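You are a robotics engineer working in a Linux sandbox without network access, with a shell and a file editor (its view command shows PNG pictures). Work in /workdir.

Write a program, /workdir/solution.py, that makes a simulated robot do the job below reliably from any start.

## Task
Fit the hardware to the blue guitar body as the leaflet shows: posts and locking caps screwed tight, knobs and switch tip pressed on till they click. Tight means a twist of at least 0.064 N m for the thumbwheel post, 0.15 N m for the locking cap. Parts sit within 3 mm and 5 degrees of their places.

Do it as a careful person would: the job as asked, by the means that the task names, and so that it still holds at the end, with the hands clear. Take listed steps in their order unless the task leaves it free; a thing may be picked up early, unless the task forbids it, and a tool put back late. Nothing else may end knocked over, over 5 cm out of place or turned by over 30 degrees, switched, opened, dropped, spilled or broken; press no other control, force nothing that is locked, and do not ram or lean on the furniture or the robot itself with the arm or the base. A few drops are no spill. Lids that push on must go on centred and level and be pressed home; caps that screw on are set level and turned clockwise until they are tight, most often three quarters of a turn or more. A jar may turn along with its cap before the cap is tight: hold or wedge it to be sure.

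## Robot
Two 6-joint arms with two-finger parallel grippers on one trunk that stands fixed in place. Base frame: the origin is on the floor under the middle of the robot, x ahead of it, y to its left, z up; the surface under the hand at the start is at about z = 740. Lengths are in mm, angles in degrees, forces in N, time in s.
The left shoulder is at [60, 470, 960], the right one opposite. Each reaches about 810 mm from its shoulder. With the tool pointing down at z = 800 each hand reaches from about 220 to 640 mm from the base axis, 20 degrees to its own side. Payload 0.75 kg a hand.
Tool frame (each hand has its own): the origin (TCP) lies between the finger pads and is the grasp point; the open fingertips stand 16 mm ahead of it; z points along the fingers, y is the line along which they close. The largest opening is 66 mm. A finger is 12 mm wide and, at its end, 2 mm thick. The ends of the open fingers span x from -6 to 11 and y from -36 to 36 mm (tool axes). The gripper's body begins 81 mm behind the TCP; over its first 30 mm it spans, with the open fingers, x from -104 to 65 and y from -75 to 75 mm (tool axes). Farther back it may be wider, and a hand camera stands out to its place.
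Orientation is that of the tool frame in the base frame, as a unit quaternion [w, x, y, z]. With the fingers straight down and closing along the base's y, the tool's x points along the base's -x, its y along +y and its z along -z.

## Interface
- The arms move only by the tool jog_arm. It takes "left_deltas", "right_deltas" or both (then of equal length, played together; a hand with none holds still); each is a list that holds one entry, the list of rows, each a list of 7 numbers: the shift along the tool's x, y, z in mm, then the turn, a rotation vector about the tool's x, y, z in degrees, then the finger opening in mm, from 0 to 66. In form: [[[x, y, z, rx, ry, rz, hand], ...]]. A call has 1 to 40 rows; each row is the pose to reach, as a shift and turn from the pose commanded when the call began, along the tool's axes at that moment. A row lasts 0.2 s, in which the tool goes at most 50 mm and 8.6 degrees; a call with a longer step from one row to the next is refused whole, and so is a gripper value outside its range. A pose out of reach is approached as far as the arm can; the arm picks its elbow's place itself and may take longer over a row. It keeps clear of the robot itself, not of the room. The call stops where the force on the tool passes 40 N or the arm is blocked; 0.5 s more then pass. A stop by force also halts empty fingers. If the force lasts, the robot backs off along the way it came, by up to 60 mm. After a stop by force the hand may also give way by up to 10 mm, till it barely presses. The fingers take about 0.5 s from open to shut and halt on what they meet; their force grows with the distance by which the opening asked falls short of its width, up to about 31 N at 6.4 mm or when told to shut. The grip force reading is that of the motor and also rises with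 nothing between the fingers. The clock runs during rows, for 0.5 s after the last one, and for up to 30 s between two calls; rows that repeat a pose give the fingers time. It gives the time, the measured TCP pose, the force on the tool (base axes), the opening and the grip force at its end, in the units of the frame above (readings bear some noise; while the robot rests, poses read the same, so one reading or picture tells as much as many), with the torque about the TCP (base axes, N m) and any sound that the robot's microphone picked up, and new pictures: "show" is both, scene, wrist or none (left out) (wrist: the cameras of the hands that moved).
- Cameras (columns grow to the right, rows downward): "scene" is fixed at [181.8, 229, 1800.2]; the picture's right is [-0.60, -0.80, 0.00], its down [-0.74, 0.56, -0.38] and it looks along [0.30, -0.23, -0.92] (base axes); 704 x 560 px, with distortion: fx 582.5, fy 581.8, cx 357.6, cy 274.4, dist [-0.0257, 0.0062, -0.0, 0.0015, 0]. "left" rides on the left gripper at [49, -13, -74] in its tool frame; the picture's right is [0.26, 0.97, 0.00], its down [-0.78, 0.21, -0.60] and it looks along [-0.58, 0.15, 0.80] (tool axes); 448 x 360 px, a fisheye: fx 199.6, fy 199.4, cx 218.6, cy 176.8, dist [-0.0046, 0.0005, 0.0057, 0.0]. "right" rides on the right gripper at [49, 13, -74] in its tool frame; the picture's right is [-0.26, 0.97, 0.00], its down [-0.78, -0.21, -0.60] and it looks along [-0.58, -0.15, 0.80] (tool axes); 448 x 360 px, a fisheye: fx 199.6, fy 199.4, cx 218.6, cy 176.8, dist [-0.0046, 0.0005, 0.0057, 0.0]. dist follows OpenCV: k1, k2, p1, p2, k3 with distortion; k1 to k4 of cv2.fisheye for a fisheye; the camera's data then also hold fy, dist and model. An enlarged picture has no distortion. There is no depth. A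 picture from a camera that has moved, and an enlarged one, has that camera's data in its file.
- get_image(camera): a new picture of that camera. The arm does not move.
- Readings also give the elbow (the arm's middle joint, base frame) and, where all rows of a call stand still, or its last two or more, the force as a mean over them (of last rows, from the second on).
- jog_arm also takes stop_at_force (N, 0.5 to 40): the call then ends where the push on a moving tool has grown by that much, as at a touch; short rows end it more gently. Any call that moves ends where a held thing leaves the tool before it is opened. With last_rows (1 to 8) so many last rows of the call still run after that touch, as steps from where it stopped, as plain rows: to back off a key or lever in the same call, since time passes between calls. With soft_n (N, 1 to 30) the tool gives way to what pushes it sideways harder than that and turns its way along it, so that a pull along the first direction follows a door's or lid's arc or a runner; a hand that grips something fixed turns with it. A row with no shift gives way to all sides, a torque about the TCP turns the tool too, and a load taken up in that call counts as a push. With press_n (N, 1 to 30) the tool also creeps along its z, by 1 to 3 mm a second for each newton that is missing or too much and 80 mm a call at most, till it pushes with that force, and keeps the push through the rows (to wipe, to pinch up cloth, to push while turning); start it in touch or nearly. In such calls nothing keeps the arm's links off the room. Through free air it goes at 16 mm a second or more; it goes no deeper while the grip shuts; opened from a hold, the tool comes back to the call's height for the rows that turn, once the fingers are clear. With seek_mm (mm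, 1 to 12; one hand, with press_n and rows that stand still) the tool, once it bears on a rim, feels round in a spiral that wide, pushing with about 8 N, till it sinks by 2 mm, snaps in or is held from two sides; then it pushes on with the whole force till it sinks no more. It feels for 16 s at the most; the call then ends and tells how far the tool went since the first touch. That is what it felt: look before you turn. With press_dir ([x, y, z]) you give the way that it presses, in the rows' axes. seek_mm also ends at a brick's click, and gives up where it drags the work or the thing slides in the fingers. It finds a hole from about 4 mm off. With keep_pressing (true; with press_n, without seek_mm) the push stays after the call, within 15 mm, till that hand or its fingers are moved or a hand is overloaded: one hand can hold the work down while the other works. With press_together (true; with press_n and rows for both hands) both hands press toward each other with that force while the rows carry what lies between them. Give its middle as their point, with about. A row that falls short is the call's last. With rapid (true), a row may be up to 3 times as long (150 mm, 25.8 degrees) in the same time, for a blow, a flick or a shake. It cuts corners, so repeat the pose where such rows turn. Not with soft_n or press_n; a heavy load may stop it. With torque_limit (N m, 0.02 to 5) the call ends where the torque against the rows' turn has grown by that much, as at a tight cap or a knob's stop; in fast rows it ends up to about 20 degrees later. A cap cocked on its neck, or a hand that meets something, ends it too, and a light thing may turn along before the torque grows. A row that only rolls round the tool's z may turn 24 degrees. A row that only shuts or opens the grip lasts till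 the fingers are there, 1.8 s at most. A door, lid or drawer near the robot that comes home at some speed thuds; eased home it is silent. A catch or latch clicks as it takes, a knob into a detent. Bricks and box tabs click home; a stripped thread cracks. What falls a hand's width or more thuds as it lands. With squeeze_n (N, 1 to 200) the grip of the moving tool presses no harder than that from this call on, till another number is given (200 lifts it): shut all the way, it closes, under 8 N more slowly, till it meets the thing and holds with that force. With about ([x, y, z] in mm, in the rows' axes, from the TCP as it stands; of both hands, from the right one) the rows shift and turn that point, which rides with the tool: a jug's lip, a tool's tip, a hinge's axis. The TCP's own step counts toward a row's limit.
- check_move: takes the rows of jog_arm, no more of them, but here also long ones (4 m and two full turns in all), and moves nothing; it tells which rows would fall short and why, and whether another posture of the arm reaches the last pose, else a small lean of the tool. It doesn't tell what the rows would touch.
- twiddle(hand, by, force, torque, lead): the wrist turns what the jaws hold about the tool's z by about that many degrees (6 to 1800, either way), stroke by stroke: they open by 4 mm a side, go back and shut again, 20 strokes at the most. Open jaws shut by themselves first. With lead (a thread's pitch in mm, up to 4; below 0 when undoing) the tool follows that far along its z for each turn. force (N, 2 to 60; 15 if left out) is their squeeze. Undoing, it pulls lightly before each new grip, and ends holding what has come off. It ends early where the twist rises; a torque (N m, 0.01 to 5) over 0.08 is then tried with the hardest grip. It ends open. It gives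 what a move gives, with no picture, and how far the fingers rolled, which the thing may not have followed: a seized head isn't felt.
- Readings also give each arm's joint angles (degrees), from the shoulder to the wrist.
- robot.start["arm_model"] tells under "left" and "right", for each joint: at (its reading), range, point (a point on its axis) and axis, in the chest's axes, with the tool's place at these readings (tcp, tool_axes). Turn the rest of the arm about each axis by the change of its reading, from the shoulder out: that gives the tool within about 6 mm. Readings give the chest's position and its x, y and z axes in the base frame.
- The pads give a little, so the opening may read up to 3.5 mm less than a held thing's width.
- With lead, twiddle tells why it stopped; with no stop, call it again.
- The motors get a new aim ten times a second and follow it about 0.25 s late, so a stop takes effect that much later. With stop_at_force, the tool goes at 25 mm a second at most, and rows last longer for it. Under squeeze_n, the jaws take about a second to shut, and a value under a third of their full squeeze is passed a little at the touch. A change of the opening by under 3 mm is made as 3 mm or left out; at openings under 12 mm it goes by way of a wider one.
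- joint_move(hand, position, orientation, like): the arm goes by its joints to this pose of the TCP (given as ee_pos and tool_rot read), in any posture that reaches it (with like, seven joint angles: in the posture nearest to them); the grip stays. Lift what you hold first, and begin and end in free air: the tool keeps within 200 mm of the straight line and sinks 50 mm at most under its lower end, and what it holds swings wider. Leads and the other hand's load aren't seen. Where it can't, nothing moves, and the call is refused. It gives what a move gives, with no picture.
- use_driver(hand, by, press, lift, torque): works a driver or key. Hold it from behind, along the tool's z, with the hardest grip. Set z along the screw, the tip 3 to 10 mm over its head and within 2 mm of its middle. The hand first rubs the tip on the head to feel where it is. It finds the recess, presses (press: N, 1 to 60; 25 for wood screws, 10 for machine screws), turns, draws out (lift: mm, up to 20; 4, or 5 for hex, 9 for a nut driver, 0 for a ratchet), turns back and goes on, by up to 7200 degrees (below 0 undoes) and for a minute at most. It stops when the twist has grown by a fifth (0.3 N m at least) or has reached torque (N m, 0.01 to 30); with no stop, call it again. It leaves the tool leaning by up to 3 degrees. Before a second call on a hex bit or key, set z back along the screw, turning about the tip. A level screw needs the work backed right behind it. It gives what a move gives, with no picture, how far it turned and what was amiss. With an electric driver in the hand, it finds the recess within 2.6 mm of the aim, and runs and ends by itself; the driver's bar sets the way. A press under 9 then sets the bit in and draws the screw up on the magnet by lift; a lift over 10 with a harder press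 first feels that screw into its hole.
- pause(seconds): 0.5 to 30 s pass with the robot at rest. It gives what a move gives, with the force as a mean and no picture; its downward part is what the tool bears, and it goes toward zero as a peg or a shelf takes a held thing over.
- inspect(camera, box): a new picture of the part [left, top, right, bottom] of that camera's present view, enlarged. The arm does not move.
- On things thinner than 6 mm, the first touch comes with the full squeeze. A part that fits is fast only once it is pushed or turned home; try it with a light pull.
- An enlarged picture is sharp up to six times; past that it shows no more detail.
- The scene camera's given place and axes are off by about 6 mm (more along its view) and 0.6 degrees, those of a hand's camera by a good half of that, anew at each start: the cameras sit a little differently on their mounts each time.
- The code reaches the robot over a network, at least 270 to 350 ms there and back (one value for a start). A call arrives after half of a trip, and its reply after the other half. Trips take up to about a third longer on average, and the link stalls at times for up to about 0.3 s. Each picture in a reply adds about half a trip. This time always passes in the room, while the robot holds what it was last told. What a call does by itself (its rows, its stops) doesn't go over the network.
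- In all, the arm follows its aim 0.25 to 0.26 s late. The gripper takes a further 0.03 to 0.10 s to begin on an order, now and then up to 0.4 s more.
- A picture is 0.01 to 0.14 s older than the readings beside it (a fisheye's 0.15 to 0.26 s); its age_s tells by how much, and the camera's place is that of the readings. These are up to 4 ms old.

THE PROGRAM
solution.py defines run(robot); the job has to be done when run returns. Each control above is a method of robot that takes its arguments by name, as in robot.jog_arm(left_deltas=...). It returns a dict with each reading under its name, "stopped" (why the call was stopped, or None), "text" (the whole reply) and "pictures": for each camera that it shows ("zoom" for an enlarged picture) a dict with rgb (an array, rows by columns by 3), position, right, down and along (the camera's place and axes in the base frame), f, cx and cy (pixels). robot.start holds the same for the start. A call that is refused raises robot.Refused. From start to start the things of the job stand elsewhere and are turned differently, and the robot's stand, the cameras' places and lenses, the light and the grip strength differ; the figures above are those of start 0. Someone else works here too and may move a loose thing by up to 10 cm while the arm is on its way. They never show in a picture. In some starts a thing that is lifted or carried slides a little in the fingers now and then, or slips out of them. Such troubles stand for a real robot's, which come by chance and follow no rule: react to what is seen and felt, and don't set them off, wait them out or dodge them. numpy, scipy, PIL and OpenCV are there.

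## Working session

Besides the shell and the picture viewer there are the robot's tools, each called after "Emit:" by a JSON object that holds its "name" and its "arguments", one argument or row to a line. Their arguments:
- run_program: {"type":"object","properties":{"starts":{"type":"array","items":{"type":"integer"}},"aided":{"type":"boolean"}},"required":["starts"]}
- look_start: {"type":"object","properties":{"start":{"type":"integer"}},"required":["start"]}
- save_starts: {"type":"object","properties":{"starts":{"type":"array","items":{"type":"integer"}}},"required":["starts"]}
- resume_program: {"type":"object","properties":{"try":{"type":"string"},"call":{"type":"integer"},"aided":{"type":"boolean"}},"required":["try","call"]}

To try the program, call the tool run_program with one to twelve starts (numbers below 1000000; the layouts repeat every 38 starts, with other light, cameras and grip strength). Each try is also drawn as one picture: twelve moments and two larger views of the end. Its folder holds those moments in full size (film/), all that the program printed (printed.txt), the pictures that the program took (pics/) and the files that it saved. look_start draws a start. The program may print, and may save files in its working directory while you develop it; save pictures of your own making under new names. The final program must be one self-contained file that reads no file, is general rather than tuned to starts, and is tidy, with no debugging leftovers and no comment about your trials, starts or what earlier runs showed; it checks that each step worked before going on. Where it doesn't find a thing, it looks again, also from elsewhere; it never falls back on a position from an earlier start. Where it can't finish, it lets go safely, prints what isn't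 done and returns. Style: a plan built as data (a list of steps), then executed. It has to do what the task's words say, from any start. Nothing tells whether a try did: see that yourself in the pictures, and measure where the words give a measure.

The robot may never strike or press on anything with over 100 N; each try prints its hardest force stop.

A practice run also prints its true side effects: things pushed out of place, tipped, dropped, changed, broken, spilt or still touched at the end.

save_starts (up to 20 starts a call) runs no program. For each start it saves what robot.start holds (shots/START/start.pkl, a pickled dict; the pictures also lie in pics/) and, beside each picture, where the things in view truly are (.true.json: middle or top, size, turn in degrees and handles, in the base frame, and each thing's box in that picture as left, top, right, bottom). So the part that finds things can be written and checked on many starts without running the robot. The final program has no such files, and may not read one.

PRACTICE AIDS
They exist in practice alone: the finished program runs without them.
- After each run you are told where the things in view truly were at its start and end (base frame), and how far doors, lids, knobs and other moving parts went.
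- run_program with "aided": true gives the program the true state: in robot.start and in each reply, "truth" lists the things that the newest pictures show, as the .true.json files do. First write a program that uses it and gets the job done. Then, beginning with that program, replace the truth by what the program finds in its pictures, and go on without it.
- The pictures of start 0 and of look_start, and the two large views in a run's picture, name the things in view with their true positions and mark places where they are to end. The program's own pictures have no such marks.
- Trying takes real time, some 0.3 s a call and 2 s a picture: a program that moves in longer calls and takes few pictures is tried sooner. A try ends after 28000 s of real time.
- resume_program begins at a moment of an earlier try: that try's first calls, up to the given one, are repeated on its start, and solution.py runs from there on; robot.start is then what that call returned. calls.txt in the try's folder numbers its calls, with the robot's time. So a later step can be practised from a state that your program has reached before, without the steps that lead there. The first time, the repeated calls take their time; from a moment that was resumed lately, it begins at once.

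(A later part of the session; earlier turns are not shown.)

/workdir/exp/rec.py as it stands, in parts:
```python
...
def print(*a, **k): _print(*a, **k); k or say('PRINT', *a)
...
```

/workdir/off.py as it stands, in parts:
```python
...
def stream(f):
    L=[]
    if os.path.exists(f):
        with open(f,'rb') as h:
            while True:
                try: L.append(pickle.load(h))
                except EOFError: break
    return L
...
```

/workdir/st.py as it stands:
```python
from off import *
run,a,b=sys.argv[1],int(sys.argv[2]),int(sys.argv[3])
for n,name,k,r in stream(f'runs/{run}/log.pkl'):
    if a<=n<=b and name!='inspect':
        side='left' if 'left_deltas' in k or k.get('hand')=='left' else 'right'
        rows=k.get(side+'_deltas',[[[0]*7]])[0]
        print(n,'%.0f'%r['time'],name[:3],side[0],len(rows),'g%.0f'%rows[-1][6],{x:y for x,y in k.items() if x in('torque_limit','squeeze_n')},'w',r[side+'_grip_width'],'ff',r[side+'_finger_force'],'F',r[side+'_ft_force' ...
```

```bash
cd /workdir && python3 st.py 014_start1 412 432; python3 sh.py 014_start1 406-436; python3 - <<'E'
from off import *
for n,name,k,r in stream('runs/014_start1/log.pkl'):
    if 400<=n<=440:
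        for t in r.get('truth') or []:
            if 'bridge' in t['name']: print(n,t['centre'],t.get('tilt'),t.get('yaw'))
E
cat s/e_bench.py
```

```text
412 1042 jog r 25 g0 {} w 15.4 ff 33.3 F [1.0, 1.4, -1.8] T [-0.03, -0.04, 0.02] p [357.2, -72.1, 781.0] 
413 1044 jog r 5 g0 {} w 15.4 ff 33.0 F [-0.8, -0.7, 2.0] T [0.26, -0.01, -0.01] p [357.3, -70.9, 773.4] 
414 1046 jog r 5 g0 {} w 15.4 ff 32.9 F [-0.4, -0.7, 1.9] T [0.0, 0.02, 0.01] p [357.3, -71.0, 772.9] 
415 1048 jog r 7 g22 {} w 22.2 ff 0.0 F [-0.1, 0.9, -0.6] T [-0.09, 0.06, 0.05] p [356.3, -72.1, 801.0] 
417 1054 jog r 17 g22 {} w 22.2 ff 0.0 F [-0.4, 0.8, 0.5] T [-0.02, -0.01, 0.02] p [306.3, -460.4, 1022.6] 
418 1058 jog l 20 g36 {} w 35.6 ff 0.0 F [-2.0, 2.2, -0.3] T [-0.06, -0.1, -0.02] p [352.4, -62.0, 796.7] 
420 1061 jog l 5 g22 {} w 22.2 ff 0.0 F [-1.8, 3.5, 0.1] T [-0.09, -0.05, 0.01] p [356.7, -63.8, 785.7] 
421 1063 jog l 6 g22 {} w 22.4 ff 0.7 F [-1.3, 3.4, 6.3] T [0.07, 0.2, -0.04] p [358.2, -66.8, 779.2] 
422 1065 jog l 5 g22 {} w 22.2 ff 0.0 F [-1.7, 4.4, 6.0] T [-0.03, -0.02, 0.01] p [358.4, -67.2, 779.0] 
423 1067 jog l 5 g22 {} w 22.2 ff 0.9 F [-0.8, 4.1, 9.4] T [-0.02, 0.18, 0.01] p [358.7, -67.3, 778.8] 
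424 1069 jog l 5 g22 {} w 22.7 ff 1.2 F [-0.6, 2.8, 11.8] T [0.17, 0.26, -0.09] p [358.5, -67.9, 778.8] 
425 1070 jog l 5 g22 {} w 22.7 ff 1.4 F [0.2, 2.3, 12.8] T [0.12, 0.31, -0.09] p [358.7, -68.2, 778.6] 
426 1072 jog l 1 g0 {'squeeze_n': 200} w 0.0 ff 25.7 F [-0.9, 2.2, 12.0] T [-0.01, 0.13, -0.08] p [353.3, -70.0, 775.5] 
427 1080 jog l 7 g12 {} w 4.2 ff 0.0 F [1.8, -2.1, -1.5] T [0.0, -0.03, 0.03] p [349.7, -68.4, 787.0] 
428 1082 jog l 8 g66 {} w 65.6 ff 0.0 F [0.1, -0.7, -0.1] T [-0.03, -0.1, 0.03] p [343.0, 26.1, 888.6] 
430 1087 jog l 9 g66 {} w 65.6 ff 0.1 F [-1.3, 3.0, -0.4] T [-0.04, -0.04, 0.04] p [262.5, -128.7, 850.8] 
432 1094 jog l 24 g66 {} w 65.6 ff 0.1 F [0.8, -2.2, -0.1] T [-0.06, 0.06, -0.02] p [209.4, -173.8, 877.9] 
8
400 [636.0, -276.0, 755.0] 0 -126.0
401 [636.0, -276.0, 755.0] 0 -126.0
402 [636.0, -276.0, 755.0] 0 -126.0
403 [636.0, -276.0, 755.0] 0 -126.0
404 [636.0, -276.0, 755.0] 0 -126.0
405 [636.0, -276.0, 755.0] 0 -126.0
406 [636.0, -276.0, 755.0] 0 -126.0
407 [636.0, -276.0, 755.0] 0 -126.0
408 [636.0, -276.0, 755.0] 0 -126.0
409 [636.0, -275.0, 755.0] 0 -126.0
410 [636.0, -275.0, 780.0] 0 -126.0
411 [637.0, -275.0, 780.0] 0 -126.0
412 [355.0, -71.0, 763.0] 1 0.0
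413 [354.0, -69.0, 756.0] 1 -1.0
414 [354.0, -70.0, 755.0] 0 -1.0
415 [354.0, -70.0, 755.0] 0 -1.0
416 [354.0, -70.0, 755.0] 0 -1.0
417 [354.0, -70.0, 755.0] 0 -1.0
418 [354.0, -70.0, 755.0] 0 -1.0
419 [354.0, -70.0, 755.0] 0 -1.0
420 [354.0, -70.0, 755.0] 0 -1.0
421 [354.0, -70.0, 755.0] 0 -1.0
422 [354.0, -70.0, 755.0] 1 -1.0
423 [354.0, -70.0, 755.0] 1 -1.0
424 [354.0, -70.0, 755.0] 0 -1.0
425 [354.0, -70.0, 755.0] 1 -1.0
426 [355.0, -68.0, 755.0] 0 -1.0
427 [349.0, -66.0, 766.0] 6 -1.0
428 [298.0, 88.0, 12.0] 172 35.0
429 [303.0, 93.0, 6.0] 180 40.0
430 [303.0, 93.0, 6.0] 180 40.0
431 [303.0, 93.0, 6.0] 180 40.0
432 [303.0, 93.0, 6.0] 180 40.0
433 [303.0, 93.0, 6.0] 180 40.0
434 [303.0, 93.0, 6.0] 180 40.0
435 [303.0, 93.0, 6.0] 180 40.0
436 [303.0, 93.0, 6.0] 180 40.0
437 [303.0, 93.0, 6.0] 180 40.0
438 [303.0, 93.0, 6.0] 180 40.0
439 [303.0, 93.0, 6.0] 180 40.0
440 [303.0, 93.0, 6.0] 180 40.0


# --------------------------------------------------------------------- bench

class Relief:
    """Heights over the bench, on a grid of millimetres."""

    CORNER, SIZE = np.array([-380, -640]), (860, 1260)

    def __init__(self, heights):
        self.heights = np.array(np.broadcast_to(heights, self.SIZE), np.float32)

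    def add(self, points, top=None, convex=True):
        """Raise the cells under a solid to its top."""
        cells = np.round(points[:, 1::-1] - self.CORNER[::-1]).astype(np.int32)
        low, high = np.maximum(cells.min(axis=0), 0), np.maximum(cells.max(axis=0) + 1, 0)
        patch = self.heights[low[1]:high[1], low[0]:high[0]]
        if patch.size:
            mask = np.zeros(patch.shape, np.uint8)
            cv2.fillPoly(mask, [(cv2.convexHull(cells) if convex else cells) - low], 1)
            np.maximum(patch, points[:, 2].max() if top is None else top, out=patch, where=mask > 0)

    def at(self, points):
        cells = (np.asarray(points)[..., :2] - self.CORNER + 0.5).astype(np.intp)
        return self.heights[cells[..., 0].clip(0, self.SIZE[0] - 1), cells[..., 1].clip(0, self.SIZE[1] - 1)]

    def widened(self, margin):
        return Relief(cv2.dilate(self.heights, cv2.getStructuringElement(cv2.MORPH_ELLIPSE, (2 * margin + 1,) * 2)))


GROUND = Relief(TABLE)
for solid in [MAT_BOARD, NECK_POCKET] + RACKS:
    GROUND.add(solid)
GROUND.add(OUTLINE, 0, convex=False)
GROUND_CORE = Relief(-Relief(-GROUND.heights).widened(3).heights)
BODY_AREA = Relief(np.where(GROUND.heights > -20, 0, TABLE)).widened(3)
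BODY_FACE = Relief(np.where(GROUND.heights == 0, 0, 1))
for at in CAVITIES:
    BODY_FACE.add(oblong(35.5, 19.5, 1, at))
BODY_FACE = BODY_FACE.widened(3)
SCATTER = 1.5 * np.array([X, -X, Y, -Y])
TABLE_TOP = oblong(275, 560, TABLE, (55, -10))
LEAFLET = np.array([(x, y, TABLE + z) for x, z in ((0, 0), (145, 260), (170, 0)) for y in (-212, 212)])
LEAFLET_SHAPE = Shape([LEAFLET], spacing=100)
FITTINGS = ([lathe((7, 0), (7, 2), at=at, sides=12) for at in BUSHINGS + STUDS + POTS]
            + [lathe((3, 0), (3, 22.6), at=at, sides=8) for at in STUDS]
            + [lathe((3, 0), (3, 15.4), at=at, sides=8) for at in POTS]
            + [lathe((16, 0), (16, 1), at=SWITCH), lathe((7, 0), (7, 4), at=SWITCH), lathe((2, 0), (2, 15), at=SWITCH)])


def colour_classes(rgb, tint):
    """How far each pixel belongs to each colour class. The mat and the table share one tint."""
    red, green, blue = cv2.split(cv2.GaussianBlur(rgb.astype(np.float32), (0, 0), 0.8) + 10)
    cool = np.log(blue / red) - tint - 0.1 * ramp(red, 160, 265)
    grey = ramp(cool, 0.08, 0.24) * ramp(np.log(blue / red), 0.45, 0.25)
    yellow = ramp(cool, -0.05, -0.2) * ramp(np.log(blue / green), -0.35, -0.6) * ramp(red, 55, 80)
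    pale = ramp(np.log(green * green / red / blue), 0.25, 0.33) * ramp(green, 120, 150) * ramp(blue / red, 1.2, 1)
    glare = 0.7 * ramp(green, 225, 245) * ramp(blue, 185, 205)
    gold = np.maximum.reduce([ramp(cool, -0.25, -0.45) * ramp(red, 55, 80), yellow, pale, glare])
    dark = np.maximum(grey * ramp(green, 160, 125), ramp(np.maximum(red, blue), 60, 45))
    classes = [gold, grey * ramp(green, 115, 150), dark, grey * ramp(green, 35, 80), np.maximum(gold, grey)]
    return np.dstack(classes).astype(np.float32)


def tint_of(views):
    """The ratio of blue to red in which a camera shows the mat."""
    points = np.mgrid[-160:160:8, -420:420:8, MAT:MAT + 1].reshape(3, -1).T
    points = points[GROUND.widened(30).at(points) == MAT]
    colours = np.vstack([view.sample(view.rgb, points[view.shows(points)]) for view in views]) + 10.0
    return np.median(np.log(colours[:, 2] / colours[:, 0]))


def best_match(scores, spots, weights, headings):
    """The pose at which a pattern of weighted spots collects most from scores(points) on the table."""
    step, half = 3, 250
    cells = np.mgrid[-half:half, -half:half].transpose(1, 2, 0) * step
    image = scores(cells).astype(np.float32)
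    reach = int(norm(spots, axis=1).max() / step) + 1
    results = []
    for heading in headings:
        pattern = np.zeros((2 * reach + 1,) * 2, np.float32)
        np.add.at(pattern, tuple((np.round(spots @ turn(Z * heading)[:2, :2].T / step).astype(int) + reach).T), weights)
        _, score, _, (column, row) = cv2.minMaxLoc(cv2.filter2D(image, -1, pattern, borderType=cv2.BORDER_CONSTANT))
        results.append((score / abs(weights).sum(), heading, *cells[row, column]))
    score, heading, x, y = max(results)
    return pose((x, y, 0), turn(Z * heading)), score


def find_body(view):
    """The rough pose of the blue body in a picture, and how well it matches."""
    def scores(cells):
        points = np.c_[cells.reshape(-1, 2), np.zeros(cells.size // 2)]
        colours = view.sample(view.rgb, points)
        return ((2 * blueness(colours) - 1) * (colours.max(axis=1) > 70) * view.shows(points)).reshape(cells.shape[:2])
    spots = np.mgrid[-150:150:3, -210:210:3].reshape(2, -1).T
    spots = spots[GROUND.at(spots) == 0]
    return best_match(scores, spots, np.ones(len(spots)), range(-12, 13, 4))


def blueness(rgb):
    rgb = rgb.astype(np.float32)
    return np.clip((rgb[..., 2] - rgb[..., 0] - 8) / (rgb[..., 2] + 20) * 5, 0, 1)


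def find_leaflet(views):
    """The leaflet's pose: where the bare table ends behind the mat."""
    def scores(cells):
        points = np.c_[cells.reshape(-1, 2), np.full(cells.size // 2, TABLE)]
        behind = np.flatnonzero((points[:, 0] > 172) & (points[:, 0] < 420) & (abs(points[:, 1]) < 420))
        bare, paper = np.zeros((2, len(points)))
        for view in views:
            shown = behind[view.shows(points[behind]) & (GROUND.at(view.on_level(view.project(points[behind]), 0)) < 0)]
            red, green, blue = view.sample(view.rgb, points[shown]).T + 10.0
            cool = np.log(blue / red) - view.tint
            bare[shown] += (abs(cool - 0.05) < 0.15) & (green > 100)
            paper[shown] += (cool > 0.25) & (green > 100)
        return np.where(bare > 0.3 * paper, -1, np.sign(paper)).reshape(cells.shape[:2])
    spots = np.mgrid[-18:60:3, -234:235:3].reshape(2, -1).T
    inside = (spots[:, 0] >= 0) & (abs(spots[:, 1]) <= 210)
    rim = (spots[:, 0] < 18) | (abs(spots[:, 1]) > 186)
    return best_match(scores, spots[rim], np.where(inside, 1.0, -1.0)[rim], np.arange(-21, 22, 1.5))
```

View /workdir/pics/a.png

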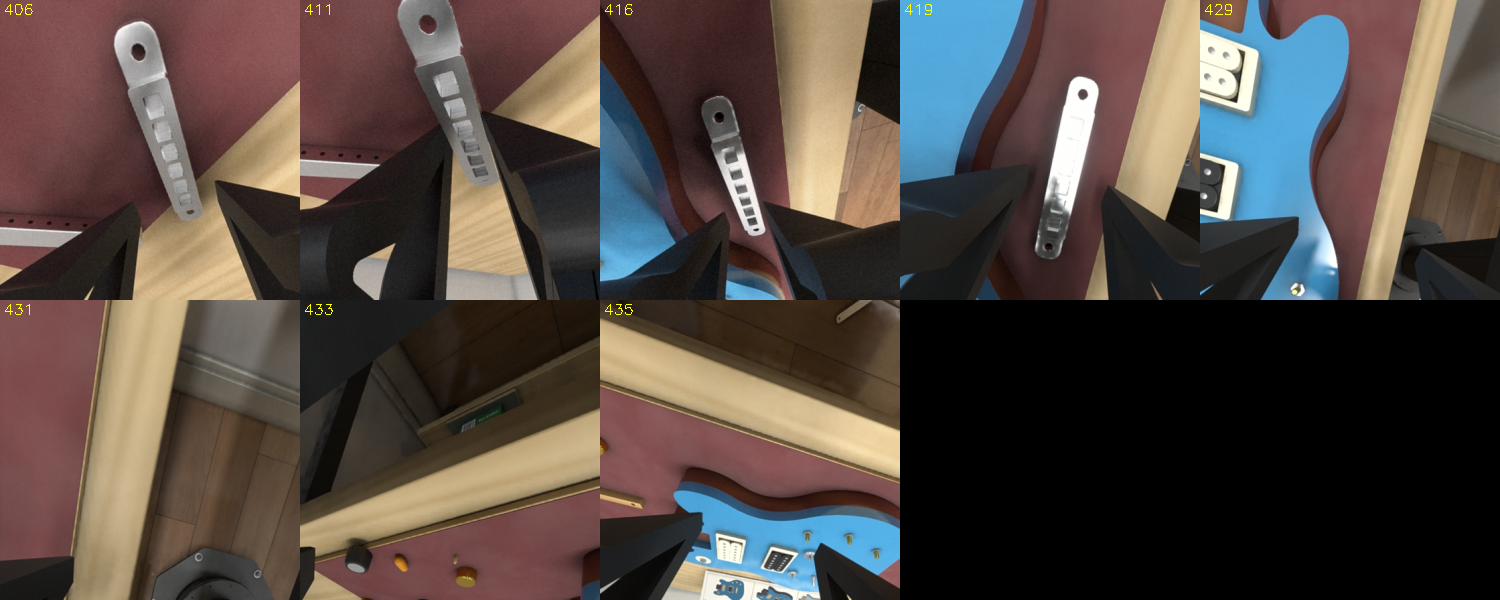

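```bash
cd /workdir && cat off.py d.py | head -150; python3 lg.py "did not get hold" 014_start{4,6,1}; cat s/d_view.py
```

```text
from d import *
exec(open('/workdir/exp/rec.py').read().split('def brief')[0].replace("np.set_printoptions","(lambda **k:0)"))
def brief(p): return '%s %s t%.0f h%.0f sc%.2f' % (p.kind.name, middle_of(p).round(1), angle_between(p.pose[:3, 2], Z), bearing(p.pose[:3, 0 if abs(p.pose[2, 2]) > .9 else 2]), p.score)
def load(path):
    class U(pickle.Unpickler):
        def persistent_load(s,k): return None if k=='robot' else globals()[k]
        def find_class(s,m,n): return globals()[n.split('.')[0]] if 'run_path' in m or m in('prog','__main__') else super().find_class(m,n)
    return U(open(path,'rb')).load()
def pics_of(run):
    C=[l.split() for l in open(f'/workdir/runs/{run}/calls.txt')]
    Z_=sorted(glob.glob(f'/workdir/runs/{run}/pics/*_zoom.png'),key=lambda f:int(f.split('/')[-1].split('_')[0]))
    return dict(zip([int(c[0]) for c in C if c[3]=='inspect'],Z_))
def pic(f): return {**json.load(open(f[:-3]+'json')),'rgb':np.array(Image.open(f).convert('RGB'))}
def stream(f):
    L=[]
    if os.path.exists(f):
        with open(f,'rb') as h:
            while True:
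                try: L.append(pickle.load(h))
                except EOFError: break
    return L
class Run:
    def __init__(s,run):
        s.run=run; s.P=pics_of(run); s.S={r[0]:r for r in stream(f'/workdir/runs/{run}/seen.pkl')}; s.F=stream(f'/workdir/runs/{run}/fits.pkl')
    def view(s,n,known=None):
        _,side,cam,tool,tint,w,o,scr,*size=s.S[n]; p=pic(s.P[n]); p=shrunk(p,size[0]/len(p['rgb'])) if size else p
        v=View(p,cam,[(gripper_shape(w),tool,.5 if o<w else 2)]+[(eval(k),T,m) for k,T,m in scr if k],tint); v.tool=tool; v.n=n; v.side=side; v.run=s.run
        if known is not None: classify(v,known)
        return v
def small(im,n=300): return cv2.resize(np.clip(im,0,255).astype(np.uint8),(n,n),interpolation=cv2.INTER_AREA)
def cls(v): return v.classes*255*(.4+.6*v.free[...,None])+30*v.free[...,None]
def label(im,t): cv2.putText(im,t,(3,14),0,.42,(0,0,0),3); cv2.putText(im,t,(3,14),0,.42,(255,255,255),1); return im
def coarser(v,p,finest=float(os.environ.get('FINE',4))):
    w=View(shrunk({'rgb':v.rgb,'f':v.focal[0],'cx':v.centre[0],'cy':v.centre[1]},finest/scale_at(v,p)),v.camera,v.screens,v.tint); w.tool=v.tool; return w
def cls(v): return np.dstack([v.classes[...,0],np.maximum(v.classes[...,1],.5*v.classes[...,3]),v.classes[...,2]])*255*(.4+.6*v.free[...,None])+30*v.free[...,None]
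import sys,pickle,json,os,glob,time
from PIL import Image
for _f in sorted(glob.glob('/workdir/s/*.py')): exec(compile(open(_f).read(),_f,'exec'))
np.set_printoptions(precision=2,suppress=True,linewidth=200)
def save(name,im): Image.fromarray(np.clip(im,0,255).astype(np.uint8)).save('/workdir/pics/'+name+'.png')
def tile(ims,n):
    h=max(i.shape[0] for i in ims); w=max(i.shape[1] for i in ims)
    W=np.zeros((h*((len(ims)+n-1)//n),w*n,3),np.uint8)
    for k,i in enumerate(ims):
        if i.ndim==2: i=np.dstack([i]*3)
        W[k//n*h:k//n*h+i.shape[0],k%n*w:k%n*w+i.shape[1]]=np.clip(i,0,255)
    return W
def draw(v,items,text='',k=1,crop=None):
    im=cv2.resize(v.rgb,None,fx=k,fy=k,interpolation=cv2.INTER_CUBIC).copy()
    for i,(sh,T) in enumerate(items):
        e=v.edges_of(sh,T)
        for u in e.pixels: 
            a=np.round((u+.5)*k-.5).astype(int); im[a[1],a[0]]=[(0,255,0),(255,0,255),(0,255,255),(255,255,0)][i%4]
    if crop is not None:
        c,r=crop; c=np.clip((np.array(c)*k).astype(int),r,np.array(im.shape[1::-1])-r); im=im[c[1]-r:c[1]+r,c[0]-r:c[0]+r].copy()
    cv2.putText(im,text,(3,14),0,.45,(0,0,0),3); cv2.putText(im,text,(3,14),0,.45,(255,255,255),1); return im
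def ortho(v,z,x0,x1,y0,y1,s):
    A,B=np.meshgrid(np.arange(x1,x0,-s),np.arange(y1,y0,-s),indexing='ij')
    return cv2.remap(v.rgb,v.project(np.stack([A,B,np.full_like(A,z,float)],-1)).astype(np.float32),None,cv2.INTER_LINEAR)
OFF={0:(0,0),1:(50,0),2:(50,-100),3:(50,-100),4:(100,0),5:(50,0),6:(100,-150),7:(50,0),8:(0,-100),9:(50,-100),10:(50,-50),11:(50,0),12:(100,0),13:(0,-100),14:(0,0),15:(0,-50),16:(50,0),17:(50,-50),18:(0,0),19:(100,-50)}
from scipy.spatial import cKDTree
def tune(build,p0,sd,groups,reaches=(8,6,4,3,3,3),quiet=False):
    """groups: list of dict(views=[(view,key)], pose, cov, exp); build(p,key)->Shape"""
    p=np.array(p0,float); n=len(p); sd=np.broadcast_to(sd,n)
    for reach in reaches:
        keys={k for g in groups for v,k in g['views']}
        S={k:build(p,k) for k in keys}; SP={k:[build(p+.02*np.eye(n)[j],k) for j in range(n)] for k in keys}
        H=np.diag(1/sd**2); b=(p0-p)/sd**2; subs=[]; sc=[]
        for g in groups:
            T=g['pose']; Js=[];ws=[];rs=[]
            for v,k in g['views']:
                e=v.edges_of(S[k],T)
                if not len(e.points): continue
                off,st=v.edges_near(e,reach); sg=reach/3.2; m=st*np.exp(-.5*(off/sg)**2); w=m.sum(1)/(m.sum(1)+.15)*e.weights/sg**2; r=(m*off).sum(1)/(m.sum(1)+1e-9)
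                sc.append(np.average(m.max(1),weights=e.weights))
                J=np.zeros((len(r),n))
                for j in range(n):
                    e2=v.edges_of(SP[k][j],T); dd,i=cKDTree(np.c_[e2.points,abs(e2.normals)*3]).query(np.c_[e.points,abs(e.normals)*3])
                    J[:,j]=np.clip(((e2.pixels[i]-e.pixels)*e.normals).sum(1)/.02,-60,60)*(dd<3)*(abs((e2.normals[i]*e.normals).sum(1))>.98)
                    J[abs(J[:,j])>4*norm(e.slopes,axis=1),j]=0
                Js.append(np.c_[J,e.slopes,np.radians(np.cross(e.points-T[:3,3],e.slopes)),e.outward]); ws.append(w); rs.append(r)
            J=np.vstack(Js); w=np.concatenate(ws)/4; r=np.concatenate(rs)
            A=J.T@(J*w[:,None]); c=J.T@(w*r); P=np.eye(7)/.25**2; cov=np.array(g['cov'],float); P[:6,:6]=np.linalg.inv(np.diag(cov**2) if cov.ndim==1 else cov)
            A[n:,n:]+=P; c[n:]+=P@np.r_[change_to(g['exp'],T),0]
            H+=A[:n,:n]-A[:n,n:]@np.linalg.solve(A[n:,n:],A[n:,:n]); b+=c[:n]-A[:n,n:]@np.linalg.solve(A[n:,n:],c[n:]); subs.append((A,c))
        x=np.linalg.solve(H,b); p+=x
        for g,(A,c) in zip(groups,subs):
            y=np.linalg.solve(A[n:,n:],c[n:]-A[n:,:n]@x); g['pose']=moved(g['pose'],y[:6]); g['bloom']=y[6]
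    if not quiet: print('p',p,'\n  sd',np.sqrt(np.diag(np.linalg.inv(H))),'score',np.mean(sc).round(2))
    return p
== 014_start4
[574 1397] PRINT bridge at (0, 44): the fingers did not get hold of it; looking again
== 014_start6
[534 1328] PRINT bridge at (0, 44): the fingers did not get hold of it; looking again
== 014_start1
[427 1080] PRINT bridge at (0, 44): the fingers did not get hold of it; looking again

# -------------------------------------------------------------------- vision

Fit = namedtuple('Fit', 'pose score information seen')
Edges = namedtuple('Edges', 'points pixels normals slopes weights outward')


def shrunk(picture, factor):
    """An enlarged picture at a coarser scale."""
    size = 4 * round(len(picture['rgb']) * min(factor, 1) / 4)
    factor = size / len(picture['rgb'])
    return {**picture, 'rgb': cv2.resize(picture['rgb'], (size, size), interpolation=cv2.INTER_AREA), 'f': picture['f'] * factor,
            'cx': (picture['cx'] + 0.5) * factor - 0.5, 'cy': (picture['cy'] + 0.5) * factor - 0.5}


class View:
    """A picture, the pose of its camera, and the shapes that stand in the way."""

    def __init__(self, picture, camera, screens=(), tint=0.0):
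        self.rgb, self.camera, self.screens, self.tint = picture['rgb'], camera, list(screens), tint
        self.focal = np.array([picture['f'], picture.get('fy', picture['f'])])
        self.centre = np.array([picture['cx'], picture['cy']])
        self.fisheye = picture.get('model') == 'fisheye'
        self.bend = np.r_[picture['dist'][::-1], 1] if self.fisheye else None
        self.size = np.array(self.rgb.shape[1::-1])
        self.use(self.rgb)

    def use(self, image):
        """Take the edges from this image."""
        image = cv2.GaussianBlur(np.atleast_3d(image).astype(np.float32), (0, 0), 0.8)
        self.slope = [cv2.Sobel(image, cv2.CV_32F, *axis, scale=1 / 8) for axis in ((1, 0), (0, 1))]
        self.grain = 1.5 + 3 * np.median(norm(np.dstack(self.slope), axis=2))

    @property
    def eye(self):
        return self.camera[:3, 3]

    def project(self, points):
        local = apply(inverse(self.camera), points)
        side, ahead = local[..., :2], local[..., 2:]
        if self.fisheye:
            angle = np.arctan2(norm(side, axis=-1, keepdims=True), ahead)
            return unit(side) * angle * np.polyval(self.bend, angle ** 2) * self.focal + self.centre
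        return side / np.maximum(ahead, 1e-3) * self.focal + self.centre

    def rays(self, pixels):
        side = (np.asarray(pixels, float) - self.centre) / self.focal
        ahead = np.ones_like(side[..., :1])
        if self.fisheye:
            angle = spread = norm(side, axis=-1, keepdims=True)
            for _ in range(4):
                angle = spread / np.polyval(self.bend, angle ** 2)
            side, ahead = unit(side) * np.sin(angle), np.cos(angle)
        return unit(np.concatenate([side, ahead], axis=-1)) @ self.camera[:3, :3].T

    def on_level(self, pixels, z):
        rays = self.rays(pixels)
        return self.eye + rays * (z - self.eye[2]) / np.minimum(rays[..., 2:], -1e-3)

    def sample(self, image, points):
        """The values of an image of this view at the points."""
        columns, rows = np.clip(self.project(points) + 0.5, 0, self.size - 1).astype(int).T
        return image[rows, columns]

    def shows(self, points, border=3):
        """Which of the points lie in the picture with nothing in front of them."""
        pixels = self.project(points)
        shown = ((pixels > border) & (pixels < self.size - 1 - border)).all(axis=1)
        if self.fisheye:
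            shown &= norm(pixels - self.centre, axis=1) < 1.05 * self.focal[0]
        for shape, place, margin in self.screens:
            back = inverse(place)
            shown[shown] = ~shape.hides(apply(back, points[shown]), apply(back, self.eye), margin)
        return shown

    def edges_of(self, shape, place):
        """Where the shape's edges would lie in the picture, and how they move with it."""
        seen, silhouette = shape.visible_edges(apply(inverse(place), self.eye))
        points = apply(place, shape.points[seen])
        shown = self.shows(points)
        seen, points = seen[shown], points[shown]
        pixels, *shifted = self.project(points + 0.01 * np.eye(4, 3, -1)[:, None])
        rates = np.stack(shifted - pixels, axis=-1) / 0.01
        steps = np.einsum('nij,nj->ni', rates, shape.steps[seen] @ place[:3, :3].T)
        normals = unit(steps[:, ::-1] * [1, -1])
        slopes = np.einsum('ni,nij->nj', normals, rates)
        outward = np.sign((slopes * ((shape.left + shape.right)[seen] @ place[:3, :3].T)).sum(axis=1))
        return Edges(points, pixels, normals, slopes, np.minimum(norm(steps, axis=1) / 4, 1),
                     outward * silhouette[shown])

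    def edges_near(self, edges, reach):
        """The offsets and strengths of the picture's edges across each expected one."""
        offsets = np.arange(-np.ceil(reach) - 1, np.ceil(reach) + 2)
        where = (edges.pixels[:, None] + offsets[:, None] * edges.normals[:, None]).astype(np.float32)
        dx, dy = (np.atleast_3d(cv2.remap(slope, where, None, cv2.INTER_LINEAR)) for slope in self.slope)
        nx, ny = edges.normals.T[:, :, None, None]
        across, along = norm(dx * nx + dy * ny, axis=2), norm(dx * ny - dy * nx, axis=2)
        before, here, after = across[:, :-2], across[:, 1:-1], across[:, 2:]
        peak = (here > before) & (here >= after)
        clean = (np.maximum(here - along[:, 1:-1], 0) / self.grain) ** 2
        shift = 0.5 * (before - after) / np.minimum(before - 2 * here + after, -1e-6)
        return offsets[1:-1] + shift * peak, peak * clean / (1 + clean)


def fit(views, shape, start, spread, reach, expected=None):
    """The pose near the start at which the shape's edges match the pictures best.

    spread: the standard deviations (or covariance) of the pose about the expected one.
    reach: how many pixels off the edges may be at the start.
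    """
    expected = start if expected is None else expected
    prior = np.diag([*np.ones(6), 1 / 0.4, shape.radius / 0.3]) ** 2     # also unknown: the blur's width, the exact size
    prior[:6, :6] = np.linalg.inv(np.diag(np.square(spread)) if np.ndim(spread) == 1 else spread)
    place, looks = start, np.zeros(2)
    while True:
        reach = max(reach, 3)
        sampled = [(view, view.edges_of(shape, place)) for view in views]
        sampled = [(edges, *view.edges_near(edges, reach)) for view, edges in sampled if len(edges.points)]
        if not sampled:
            return Fit(place, 0.0, np.zeros((6, 6)), 0.0)
        edges = Edges(*map(np.concatenate, zip(*[sample[0] for sample in sampled])))
        offsets, strengths = (np.vstack([sample[k] for sample in sampled]) for k in (1, 2))
        rates = np.c_[edges.slopes, np.radians(np.cross(edges.points - place[:3, 3], edges.slopes)), edges.outward,
                      ((edges.points - apply(place, shape.points.mean(axis=0))) * edges.slopes).sum(axis=1)]
        pull = prior @ np.r_[change_to(expected, place), 0, 0]
        change = np.r_[np.zeros(6), looks]
        for width in np.geomspace(reach / 2.2, reach / 4.5, 5):
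            match = strengths * np.exp(-0.5 * ((offsets - (rates @ change)[:, None]) / width) ** 2)
            share = match / (match.sum(axis=1, keepdims=True) + 0.15) * edges.weights[:, None] / width ** 2
            information = rates.T @ (rates * share.sum(axis=1, keepdims=True))
            change = np.linalg.solve(information + prior, rates.T @ (share * offsets).sum(axis=1) + pull)
        place, looks = moved(place, change[:6]), change[6:]
        if reach == 3:
            break
        reach /= 1.7
    match = strengths * np.exp(-0.5 * (offsets - (rates @ change)[:, None]) ** 2)
    information = information[:6, :6] - information[:6, 6:] @ np.linalg.solve((information + prior)[6:, 6:], information[6:, :6])
    return Fit(place, np.average(match.max(axis=1), weights=edges.weights), information, edges.weights.sum())
```

```bash
cd /workdir && awk '/STEP 6/,/STEP 7/' runs/014_start4/dev.txt | cut -c1-200 | sed 's/  */ /g' | head -120; awk '/STEP 6/,/STEP 7/' runs/014_start6/dev.txt | cut -c1-200 | sed 's/  */ /g' | head -20
```

```text
[432 1076] STEP 6 bridge at (0, 44) known bcckkksssssstt
[432 1076] plan bridge [ 128.3 -274.8 -38. ] t0 h169 sc0.80 w 16.0 right via bridge [-138. -62. -38.1] t0 h90 sc0.80 lean 22 23 tips [1.27 0. 8.15] open 22.0
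[435 1085] again bridge [ 128.3 -273.8 -38. ] t1 h169 sc0.85 [ 0. 0.96 -0.05]
[438 1092] settle [ 0.05 -1.51 0.48] -> [-0.52 0.21 0.18] [ 0.34 0.17 -0.02] 1 calls
[441 1095] measure [-0.21 -0.58 -0.35 0.87 -0.4 -0.41] sc 0.73 last 0.40 y 0.02 w 15.0
[444 1105] sink 3.2 [-136.91 -61.83 -42.9 ] -> [-136.72 -61.34 -43.19] F [-2.5, -2.4, 0.3]
[446 1107] again bridge [-137.1 -60.8 -37.6] t1 h90 sc0.76 [-0.29 0.6 -0.34]
[446 1107] plan bridge [-137.1 -60.8 -37.6] t1 h90 sc0.76 w 16.0 left final lean -22 -23 tips [0. 0. 6.] open 22.0
[449 1118] again bridge [-136.8 -61.1 -37.4] t0 h90 sc0.72 [ 0.33 -0.37 0.18]
[455 1130] settle [ 3.96 -1.13 7.04] -> [-6.43 0.34 -4.15] [ 0.13 0.94 -0.57] 4 calls
[458 1134] measure [ 0.74 0.96 -4.09 8.2 0.62 1.47] sc 0.16 last 0.25 y 2.30 w 11.8
[461 1145] measure [-0.05 0.15 -0.83 -1.53 1.78 -0.37] sc 0.32 last 0.37 y 2.28 w 11.8
[462 1145] body [-1.29 0.31 0.3 -0.03 -0.16 0.29] sc 0.87 seen 245
[463 1145] mate [ 0.09 -0.1 -0.01 -0.01 -0.05 -0.04] sc 0.61 seen 178
[468 1156] settle [-2.22 2.55 -2.64] -> [2.02 1.79 0.8 ] [-0.95 0.03 0.07] 4 calls
[469 1158] sink 7.8 [ 1.16 45.61 20.89] -> [ 0.09 46.67 13.57] F [-2.6, 3.0, -0.9]
[470 1160] lowered 6.5 [ 2.34 45.99 13.46] F [-4.2, 5.0, 1.3]
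[470 1160] sinks False [ 3.6 1.77 -4.13 -0.65 -0.14 -0.2 ]
[471 1160] measure 13.5 [ 0.07 0.14 1.28 -0.1 -0.6 0.76] sc 0.37 last 0.38 y 2.44 w 11.8
[472 1160] mate [-0.19 -0.06 -0. -0. -0. -0.05] sc 0.62 seen 21
[477 1170] settle [ 2.07 2.41 -1.45] -> [ 1.34 1.32 -0.92] [-0.28 0.31 -0.1 ] 4 calls
[478 1172] sink 6.1 [ 0.29 45.09 19.17] -> [-0.55 45.58 14.45] F [1.7, -1.0, -0.7]
[480 1176] lowered 6.5 [ 2.18 45.03 12.07] F [-1.4, 3.1, 3.7]
[480 1176] sinks False [ 3.63 0.86 -5.53 -0.24 0.08 0.14]
[481 1176] measure 12.1 [-4.5 0.05 4.17 6.41 -1.57 2.89] sc 0.36 last 0.35 y 3.20 w 11.8
[482 1176] mate [ 0.12 0.05 -0.03 -0.03 0.01 0.02] sc 0.65 seen 83
[487 1186] settle [-1.17 1.34 -2.28] -> [-0.34 -0.37 2.11] [-1.02 -0.31 0.15] 4 calls
[488 1188] sink 9.1 [-1.37 43.36 22.17] -> [-1.49 43.33 17.83] F [1.8, -1.2, 0.1]
[489 1188] measure 17.6 [ 0.11 -0.3 -0.17 1.06 -1.2 0.46] sc 0.48 last 0.46 y 3.01 w 11.8
[490 1188] mate [-0.3 0.03 0. -0. -0. -0. ] sc 0.55 seen 40
[493 1194] settle [-0.15 -0.31 -2.5 ] -> [ 0.57 -0.26 0.89] [0.4 0.52 0.05] 3 calls
[494 1196] sink 7.9 [-0.86 43.91 20.96] -> [-1.62 45.54 12.62] F [-0.5, -0.7, -1.7]
[496 1200] lowered 6.5 [ 0.03 44.79 7.96] F [-0.7, 1.6, 0.4]
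[496 1200] sinks True [ 1.67 0.53 -9.6 0.65 0.57 0.14]
[496 1200] inserted [ 1.3 0.57 -9.63 0.61 0.58 0.11] z 8.0
[499 1207] body [-0.56 0.59 0.34 -0.04 -0.21 0.14] sc 0.78 seen 298
[500 1207] sighted left slant 44 bearing 104 dist 155
[502 1212] body [-1.48 0.49 0.03 -0.02 -0.08 0.2 ] sc 0.82 seen 223
[503 1212] sighted left slant 44 bearing 166 dist 155
[505 1216] body [-2.2 0.93 -0.27 -0.02 -0.22 0.42] sc 0.74 seen 320
[506 1216] sighted left slant 64 bearing -165 dist 153
[506 1216] PRINT bridge at (0, 44): it is not on its place; looking again
[509 1226] body [-1.65 -0.03 0.1 0.19 -0.09 0.25] sc 0.80 seen 196
[510 1226] sighted right slant 44 bearing -121 dist 155
[512 1230] body [-1.56 0.02 -0.06 0.21 -0.09 0.29] sc 0.80 seen 179
[513 1230] sighted right slant 64 bearing -90 dist 153
[515 1237] body [-1.56 0.39 0.14 0.11 0.03 0.16] sc 0.79 seen 242
[516 1237] sighted right slant 14 bearing -143 dist 151
[521 1257] study bridge [ 0. 44. 23.2] 35 -> tailpiece [ 4.4 45.5 12. ] t91 h-91 sc0.53 ['bridge 0.42>0.48', 'tailpiece 0.60>0.53']
[525 1272] study bridge [ 4.4 45.45 12.04] 22 -> None 
[530 1289] study bridge [ 0. 0. 12.] 50 -> None ['bridge 0.48>0.19', 'tailpiece 0.48>0.22']
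[532 1298] study bridge [ 0. 70. 12.] 50 -> None 
[539 1307] hunted bridge 0
[546 1329] study bridge [269.34 313.66 -47.05] 22 -> tailpiece [285.9 297.2 -37.6] t67 h-88 sc0.55 ['bridge 0.46>0.36', 'tailpiece 0.55>0.55']
[550 1345] study bridge [ 4.4 45.45 12.04] 22 -> bridge [ 2.1 47. 14.4] t90 h-90 sc0.54 ['bridge 0.57>0.54', 'tailpiece 0.50>0.32']
[550 1345] hunted bridge 1
[550 1345] plan bridge [ 2.1 47. 14.4] t90 h-90 sc0.54 w 11.8 left via bridge [-26. 298. 3.1] t60 h-30 sc0.54 lean 38 -58 tips [ 3.04 -3.97 5.9 ] open 17.8
[552 1353] again bridge [ 1.9 46.5 14.8] t89 h-89 sc0.58 [-0.2 -0.46 0.41]
[558 1364] settle [-0.15 -0.72 1.7 ] -> [ 0.85 -0.36 2.66] [0.58 0.19 0.2 ] 4 calls
[561 1367] measure [-1.34 -0.14 0.52 -0.25 -0.37 0.37] sc 0.61 last 0.21 y 0.36 w 11.8
[564 1377] sink 3.8 [-33.25 298.93 1.39] -> [-33.03 299.32 1.21] F [-0.7, 0.1, 1.4]
[566 1379] again bridge [-30.5 297.6 2.8] t60 h-31 sc0.47 [-1.81 0.9 -1.41]
[566 1379] plan bridge [-30.5 297.6 2.8] t60 h-31 sc0.47 w 16.0 left final lean -22 38 tips [3.04 0. 2.03] open 22.0
[569 1387] again bridge [-33.9 296.8 2.9] t60 h-31 sc0.45 [-3.49 -0.86 0.17]
[572 1393] settle [-1.88 0.21 -0.96] -> [ 0.54 0.3 -0.16] [-0.04 -0.6 -0.3 ] 1 calls
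[574 1397] PRINT bridge at (0, 44): the fingers did not get hold of it; looking again
[576 1400] found tailpiece [-64.6 318.2 -37.8] t0 h148 sc0.74
[577 1400] again tailpiece [-65.5 318.6 -37.5] t1 h148 sc0.65 [-0.9 0.44 0.28]
[581 1406] hunted bridge 0
[601 1437] study bridge [ 0. 70. 12.] 50 -> None 
[628 1485] study bridge [285.89 297.17 -37.55] 22 -> None 
[640 1519] study bridge [ 0. 0. 12.] 50 -> None ['bridge 0.38>0.12', 'tailpiece 0.35>0.25']
[642 1526] study bridge [ 0. -88. 12.] 50 -> None 
[644 1531] study bridge [ 0. -157. -10.] 50 -> None 
[671 1574] hunted bridge 0
[678 1585] found saddle [-35.9 369.7 -37. ] t0 h137 sc0.78
[681 1593] found bridge [-62.9 317. -37.9] t1 h148 sc0.70
[682 1593] again bridge [-62.7 317.5 -37.9] t1 h148 sc0.74 [0.2 0.55 0.02]
[683 1593] found saddle [-92.3 275. -37.1] t0 h107 sc0.78
[684 1593] found saddle [-145.1 309.9 -37. ] t0 h102 sc0.77
[688 1610] study bridge [-62.69 317.51 -37.89] 22 -> bridge [-63. 318.2 -38.1] t1 h148 sc0.77 ['bridge 0.77>0.77', 'tailpiece 0.52>0.52']
[688 1610] hunted bridge 1
[688 1610] plan bridge [-63. 318.2 -38.1] t1 h148 sc0.77 w 16.0 left final lean -30 -30 tips [-0.75 0. 4.7 ] open 22.0
[690 1619] again bridge [-62.1 317. -37.3] t2 h148 sc0.77 [ 0.87 -1.19 0.76]
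[696 1630] settle [ 0.36 -0.07 1.28] -> [-0.71 0.68 -1.39] [-0.16 -0.39 -0.26] 4 calls
[699 1634] measure [ 0.53 0.33 -0.9 -1.04 -0.04 -0.85] sc 0.71 last 0.48 y 0.69 w 15.4
[701 1641] measure [-0.09 0.06 0.14 -0.22 0.76 -0.29] sc 0.72 last 0.48 y 0.72 w 15.4
[702 1641] body [-1.7 -0. -0.11 -0.1 -0.2 0.18] sc 0.86 seen 178
[703 1641] mate [-0.07 -0.03 0. -0.02 -0.05 -0.02] sc 0.63 seen 156
[708 1652] settle [-0.74 0.13 2.15] -> [-0.99 -0.07 -2.31] [-0.14 -0.32 -0.05] 4 calls
[709 1653] sink 4.7 [-2.47 43.51 17.39] -> [-2.12 43.48 16.68] F [0.3, 1.1, 0.0]
[710 1653] measure 17.2 [ 0.21 -0.57 -0.5 2.1 -0.51 1.24] sc 0.74 last 0.67 y 0.39 w 15.4
[711 1653] mate [ 0.26 -0.12 0.01 -0.01 -0. -0.08] sc 0.67 seen 17
[715 1662] settle [-1.16 0.98 -2.52] -> [-1.01 0.26 -2.62] [ 0.81 0.98 -0.1 ] 4 calls
[716 1663] sink 4.4 [-2.12 43.61 17.08] -> [-2.21 44.37 17.25] F [-1.4, 1.9, -1.6]
[717 1663] measure 17.2 [-0. -0.3 -0.14 0.84 -0.14 0.49] sc 0.70 last 0.70 y 0.20 w 15.4
[718 1663] mate [ 0.27 -0.05 0. -0.01 -0. -0.04] sc 0.69 seen 17
[722 1671] settle [-1.64 1.45 -2.53] -> [-0.34 -0.27 -0.79] [-0.1 -0.26 -0.29] 4 calls
[723 1673] sink 6.2 [-1.17 43.04 18.92] -> [-2.03 43.91 14.23] F [-0.3, 0.3, -1.3]
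[725 1677] lowered 6.1 [-1.56 43.8 8.67] F [-2.2, 1.0, 1.5]
[725 1677] sinks True [-0.25 -0.05 -8.53 -0.08 -0.07 -0.12]
[725 1677] inserted [ 0.28 -0.21 -8.52 -0.1 -0.07 -0.24] z 8.7
[728 1685] body [-1.09 0.62 0.28 -0.13 -0.11 0.04] sc 0.72 seen 259
[729 1685] sighted left slant 64 bearing 119 dist 152
[729 1685] examine bridge at (0, 44) [ 0.14 0.26 7. -0.83 -0.12 0.38] sc 0.76 views 1 BEARS
[729 1685] DONE 6 609 s
[729 1685] STEP 7 saddle at (26.25, 44) known cckkkssssssttt
[524 1306] STEP 6 bridge at (0, 44) known bcckkksssssstt
[524 1306] plan bridge [ 53.1 -333.5 -38. ] t0 h129 sc0.73 w 16.0 right final lean -15 -15 tips [0.78 0. 3.1 ] open 22.0
[526 1311] again bridge [ 51.1 -334.8 -37.7] t1 h128 sc0.79 [-2.01 -1.29 0.27]
[532 1323] settle [ 4.86 1.31 10.83] -> [ 5.11 1.06 10.51] [-0.03 -0.53 0.16] 4 calls
[534 1328] PRINT bridge at (0, 44): the fingers did not get hold of it; looking again
[536 1331] found bridge [ 50.8 -335.7 -38. ] t0 h128 sc0.80
[537 1331] again bridge [ 50.7 -335.9 -37.9] t1 h128 sc0.79 [-0.05 -0.19 0.16]
[541 1341] study bridge [ 50.74 -335.92 -37.85] 22 -> bridge [ 51.6 -335.5 -35.4] t1 h-52 sc0.78 ['bridge 0.81>0.78', 'tailpiece 0.85>0.63']
[541 1341] hunted bridge 1
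[541 1341] plan bridge [ 51.6 -335.5 -35.4] t1 h-52 sc0.78 w 16.0 right final lean -15 -15 tips [-1.29 0. 1.17] open 22.0
[543 1349] again bridge [ 51.3 -335.6 -36.3] t2 h-52 sc0.79 [-0.25 -0.09 -0.87]
[545 1353] settle [0.68 0.5 0.23] -> [0.68 0.5 0.23] [ 0.06 -0.18 0.13] 0 calls
[548 1357] measure [ 0.24 -0.15 -0.07 2.32 -0.1 1.14] sc 0.76 last 0.68 y 0.61 w 15.2
[550 1361] measure [-0. -0. -0.01 0.12 -0.05 0.01] sc 0.70 last 0.49 y 0.62 w 15.2
[551 1361] body [-0.34 -1.11 0.07 -0.03 -0.1 0.07] sc 0.83 seen 139
[552 1361] mate [-0. -0.05 -0.02 0.03 -0.12 -0.01] sc 0.60 seen 176
[557 1372] settle [ 0.63 -1.79 0.06] -> [-0.24 0.23 1.05] [ 0.55 0.18 -0.13] 4 calls
[558 1374] sink 8.0 [-0.19 43.47 20.89] -> [-0.87 42.9 13.29] F [4.0, 3.8, -1.0]
[560 1378] lowered 6.2 [-0.09 43.43 7.79] F [0.1, 0.7, 2.1]
[560 1378] sinks True [ 0.33 0.59 -9.55 0.56 0.07 0.16]
```

```bash
cd /workdir && python3 st.py 014_start4 447 457; python3 st.py 014_start6 525 535;  python3 st.py 014_start6 542 547; python3 - <<'E'
from off import *
for run,a,b in (('014_start1',418,426),('014_start4',448,457),('014_start6',525,534),('014_start6',542,547)):
    print(run)
    for n,name,k,r in stream(f'runs/{run}/log.pkl'):
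        if a<=n<=b and name=='jog_arm':
            side='left' if 'left_deltas' in k else 'right'
            print(n, r[side+'_joint angles'], np.array(k[side+'_deltas'][0])[[0,-2,-1],:3].round(1).tolist())
E
```

```text
447 1113 jog r 18 g22 {} w 22.0 ff 0.0 F [-1.1, 0.6, -0.3] T [0.02, -0.13, 0.02] p [309.4, -471.7, 1019.3] 
448 1118 jog l 21 g36 {} w 35.5 ff 0.0 F [-2.7, 3.1, -0.3] T [-0.14, -0.08, 0.01] p [402.2, -56.5, 791.8] 
450 1121 jog l 5 g22 {} w 21.5 ff 0.0 F [-1.1, 1.4, -0.1] T [-0.11, -0.07, 0.03] p [407.0, -55.9, 779.7] 
451 1123 jog l 6 g22 {} w 21.5 ff 0.0 F [4.1, -5.3, 4.3] T [0.09, 0.13, -0.08] p [407.8, -58.0, 773.2] 
452 1125 jog l 5 g22 {} w 21.5 ff 0.1 F [4.1, -2.8, 4.2] T [0.06, 0.16, -0.04] p [407.2, -57.9, 773.2] 
453 1126 jog l 5 g22 {} w 21.5 ff 0.1 F [3.3, -4.2, 5.6] T [0.03, 0.08, 0.02] p [406.6, -57.9, 772.9] 
454 1128 jog l 5 g22 {} w 21.5 ff 0.0 F [0.6, 1.1, 7.5] T [-0.12, 0.06, 0.07] p [407.1, -58.0, 773.2] 
455 1130 jog l 5 g22 {} w 21.3 ff 0.1 F [-1.8, 0.3, 1.7] T [-0.1, -0.04, 0.03] p [397.8, -56.7, 762.2] 
456 1132 jog l 1 g0 {'squeeze_n': 200} w 11.8 ff 23.1 F [-0.7, 0.2, 0.8] T [-0.11, -0.02, 0.04] p [398.4, -56.6, 762.1] 
457 1134 jog l 6 g0 {} w 11.8 ff 22.7 F [1.1, -1.0, -0.7] T [0.06, 0.06, -0.05] p [396.5, -52.6, 776.7] 
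525 1311 jog r 18 g36 {} w 35.6 ff 0.0 F [-3.0, -0.5, -0.5] T [0.0, -0.08, 0.06] p [590.8, -484.3, 795.7] 
527 1313 jog r 5 g22 {} w 21.8 ff 0.1 F [2.3, 0.4, 0.3] T [-0.07, 0.09, -0.02] p [591.3, -482.1, 782.1] 
528 1316 jog r 6 g22 {} w 22.1 ff 1.4 F [-4.4, 0.6, 11.7] T [-0.11, 0.13, -0.03] p [594.0, -482.1, 778.1] 
529 1318 jog r 5 g22 {} w 21.8 ff 1.1 F [-5.4, 0.9, 11.6] T [-0.08, 0.09, -0.05] p [594.0, -482.0, 778.0] 
530 1320 jog r 5 g22 {} w 21.8 ff 1.0 F [-2.7, 0.4, 13.4] T [-0.16, 0.11, -0.03] p [594.1, -482.1, 777.9] 
531 1322 jog r 5 g22 {} w 22.4 ff 2.0 F [-4.4, 0.5, 15.2] T [-0.09, 0.15, -0.05] p [594.5, -481.9, 777.8] 
532 1323 jog r 5 g22 {} w 21.8 ff 0.8 F [-3.4, 0.7, 14.7] T [-0.14, 0.17, -0.01] p [594.4, -482.5, 777.8] 
533 1325 jog r 1 g0 {'squeeze_n': 200} w 0.0 ff 25.6 F [0.9, -0.2, 9.0] T [-0.04, 0.11, 0.0] p [595.2, -482.6, 778.0] 
534 1328 jog r 7 g12 {} w 11.9 ff 0.1 F [1.9, -0.4, -0.1] T [0.07, -0.01, -0.05] p [593.5, -483.2, 795.5] 
535 1331 jog r 8 g66 {} w 66.0 ff 0.1 F [1.9, 0.2, 0.9] T [-0.05, 0.07, -0.08] p [536.9, -406.2, 893.8] 
542 1349 jog r 16 g36 {} w 36.0 ff 0.0 F [0.0, 0.4, -1.8] T [-0.02, -0.12, 0.03] p [589.4, -484.3, 794.1] 
544 1351 jog r 5 g22 {} w 22.1 ff 0.1 F [3.2, 0.4, -0.7] T [-0.06, 0.04, 0.0] p [589.3, -484.4, 778.6] 
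545 1353 jog r 5 g22 {} w 22.1 ff 0.6 F [0.2, 0.3, -0.4] T [-0.09, 0.02, 0.0] p [590.5, -484.3, 767.0] 
546 1355 jog r 1 g0 {'squeeze_n': 200} w 15.2 ff 32.8 F [1.1, 0.1, 0.4] T [-0.05, 0.04, 0.03] p [590.5, -484.5, 767.2] 
547 1357 jog r 6 g0 {} w 15.2 ff 33.1 F [0.4, 0.0, -0.3] T [-0.04, -0.1, 0.02] p [589.6, -484.3, 792.6] 
014_start1
418 [57.6, 48.7, 0.0, 67.9, 16.5, 42.7, 135.7] [[-15.0, -10.7, 4.9], [-43.1, -526.3, 232.6], [-45.7, -527.3, 223.6]]
420 [57.1, 50.6, 0.0, 66.7, 17.6, 42.1, 135.1] [[-7.0, -0.7, 13.2], [-8.6, -1.1, 19.7], [-3.4, -0.8, 13.0]]
421 [57.1, 51.5, 0.0, 66.5, 18.2, 40.6, 134.6] [[-6.3, 1.1, 9.9], [-10.9, 3.4, 21.0], [-5.8, 1.4, 13.6]]
422 [56.9, 51.7, 0.0, 66.2, 19.1, 40.9, 133.8] [[-5.7, 1.9, 5.8], [-8.6, 3.9, 9.4], [-1.8, 1.1, 2.1]]
423 [56.8, 51.9, 0.0, 65.9, 19.7, 41.2, 133.3] [[-5.4, 0.9, 5.6], [-8.5, 2.9, 9.1], [-1.5, 0.1, 1.6]]
424 [57.2, 52.0, 0.0, 65.5, 17.9, 41.5, 135.0] [[-4.9, 2.2, 5.9], [-7.8, 4.5, 9.3], [-1.1, 0.9, 1.5]]
425 [57.0, 52.3, 0.0, 64.7, 18.4, 42.4, 134.5] [[-4.9, 1.5, 6.0], [-8.1, 3.7, 9.3], [-1.0, 0.7, 1.6]]Traceback (most recent call last):
  File "<stdin>", line 7, in <module>
IndexError: index -2 is out of bounds for axis 0 with size 1
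```

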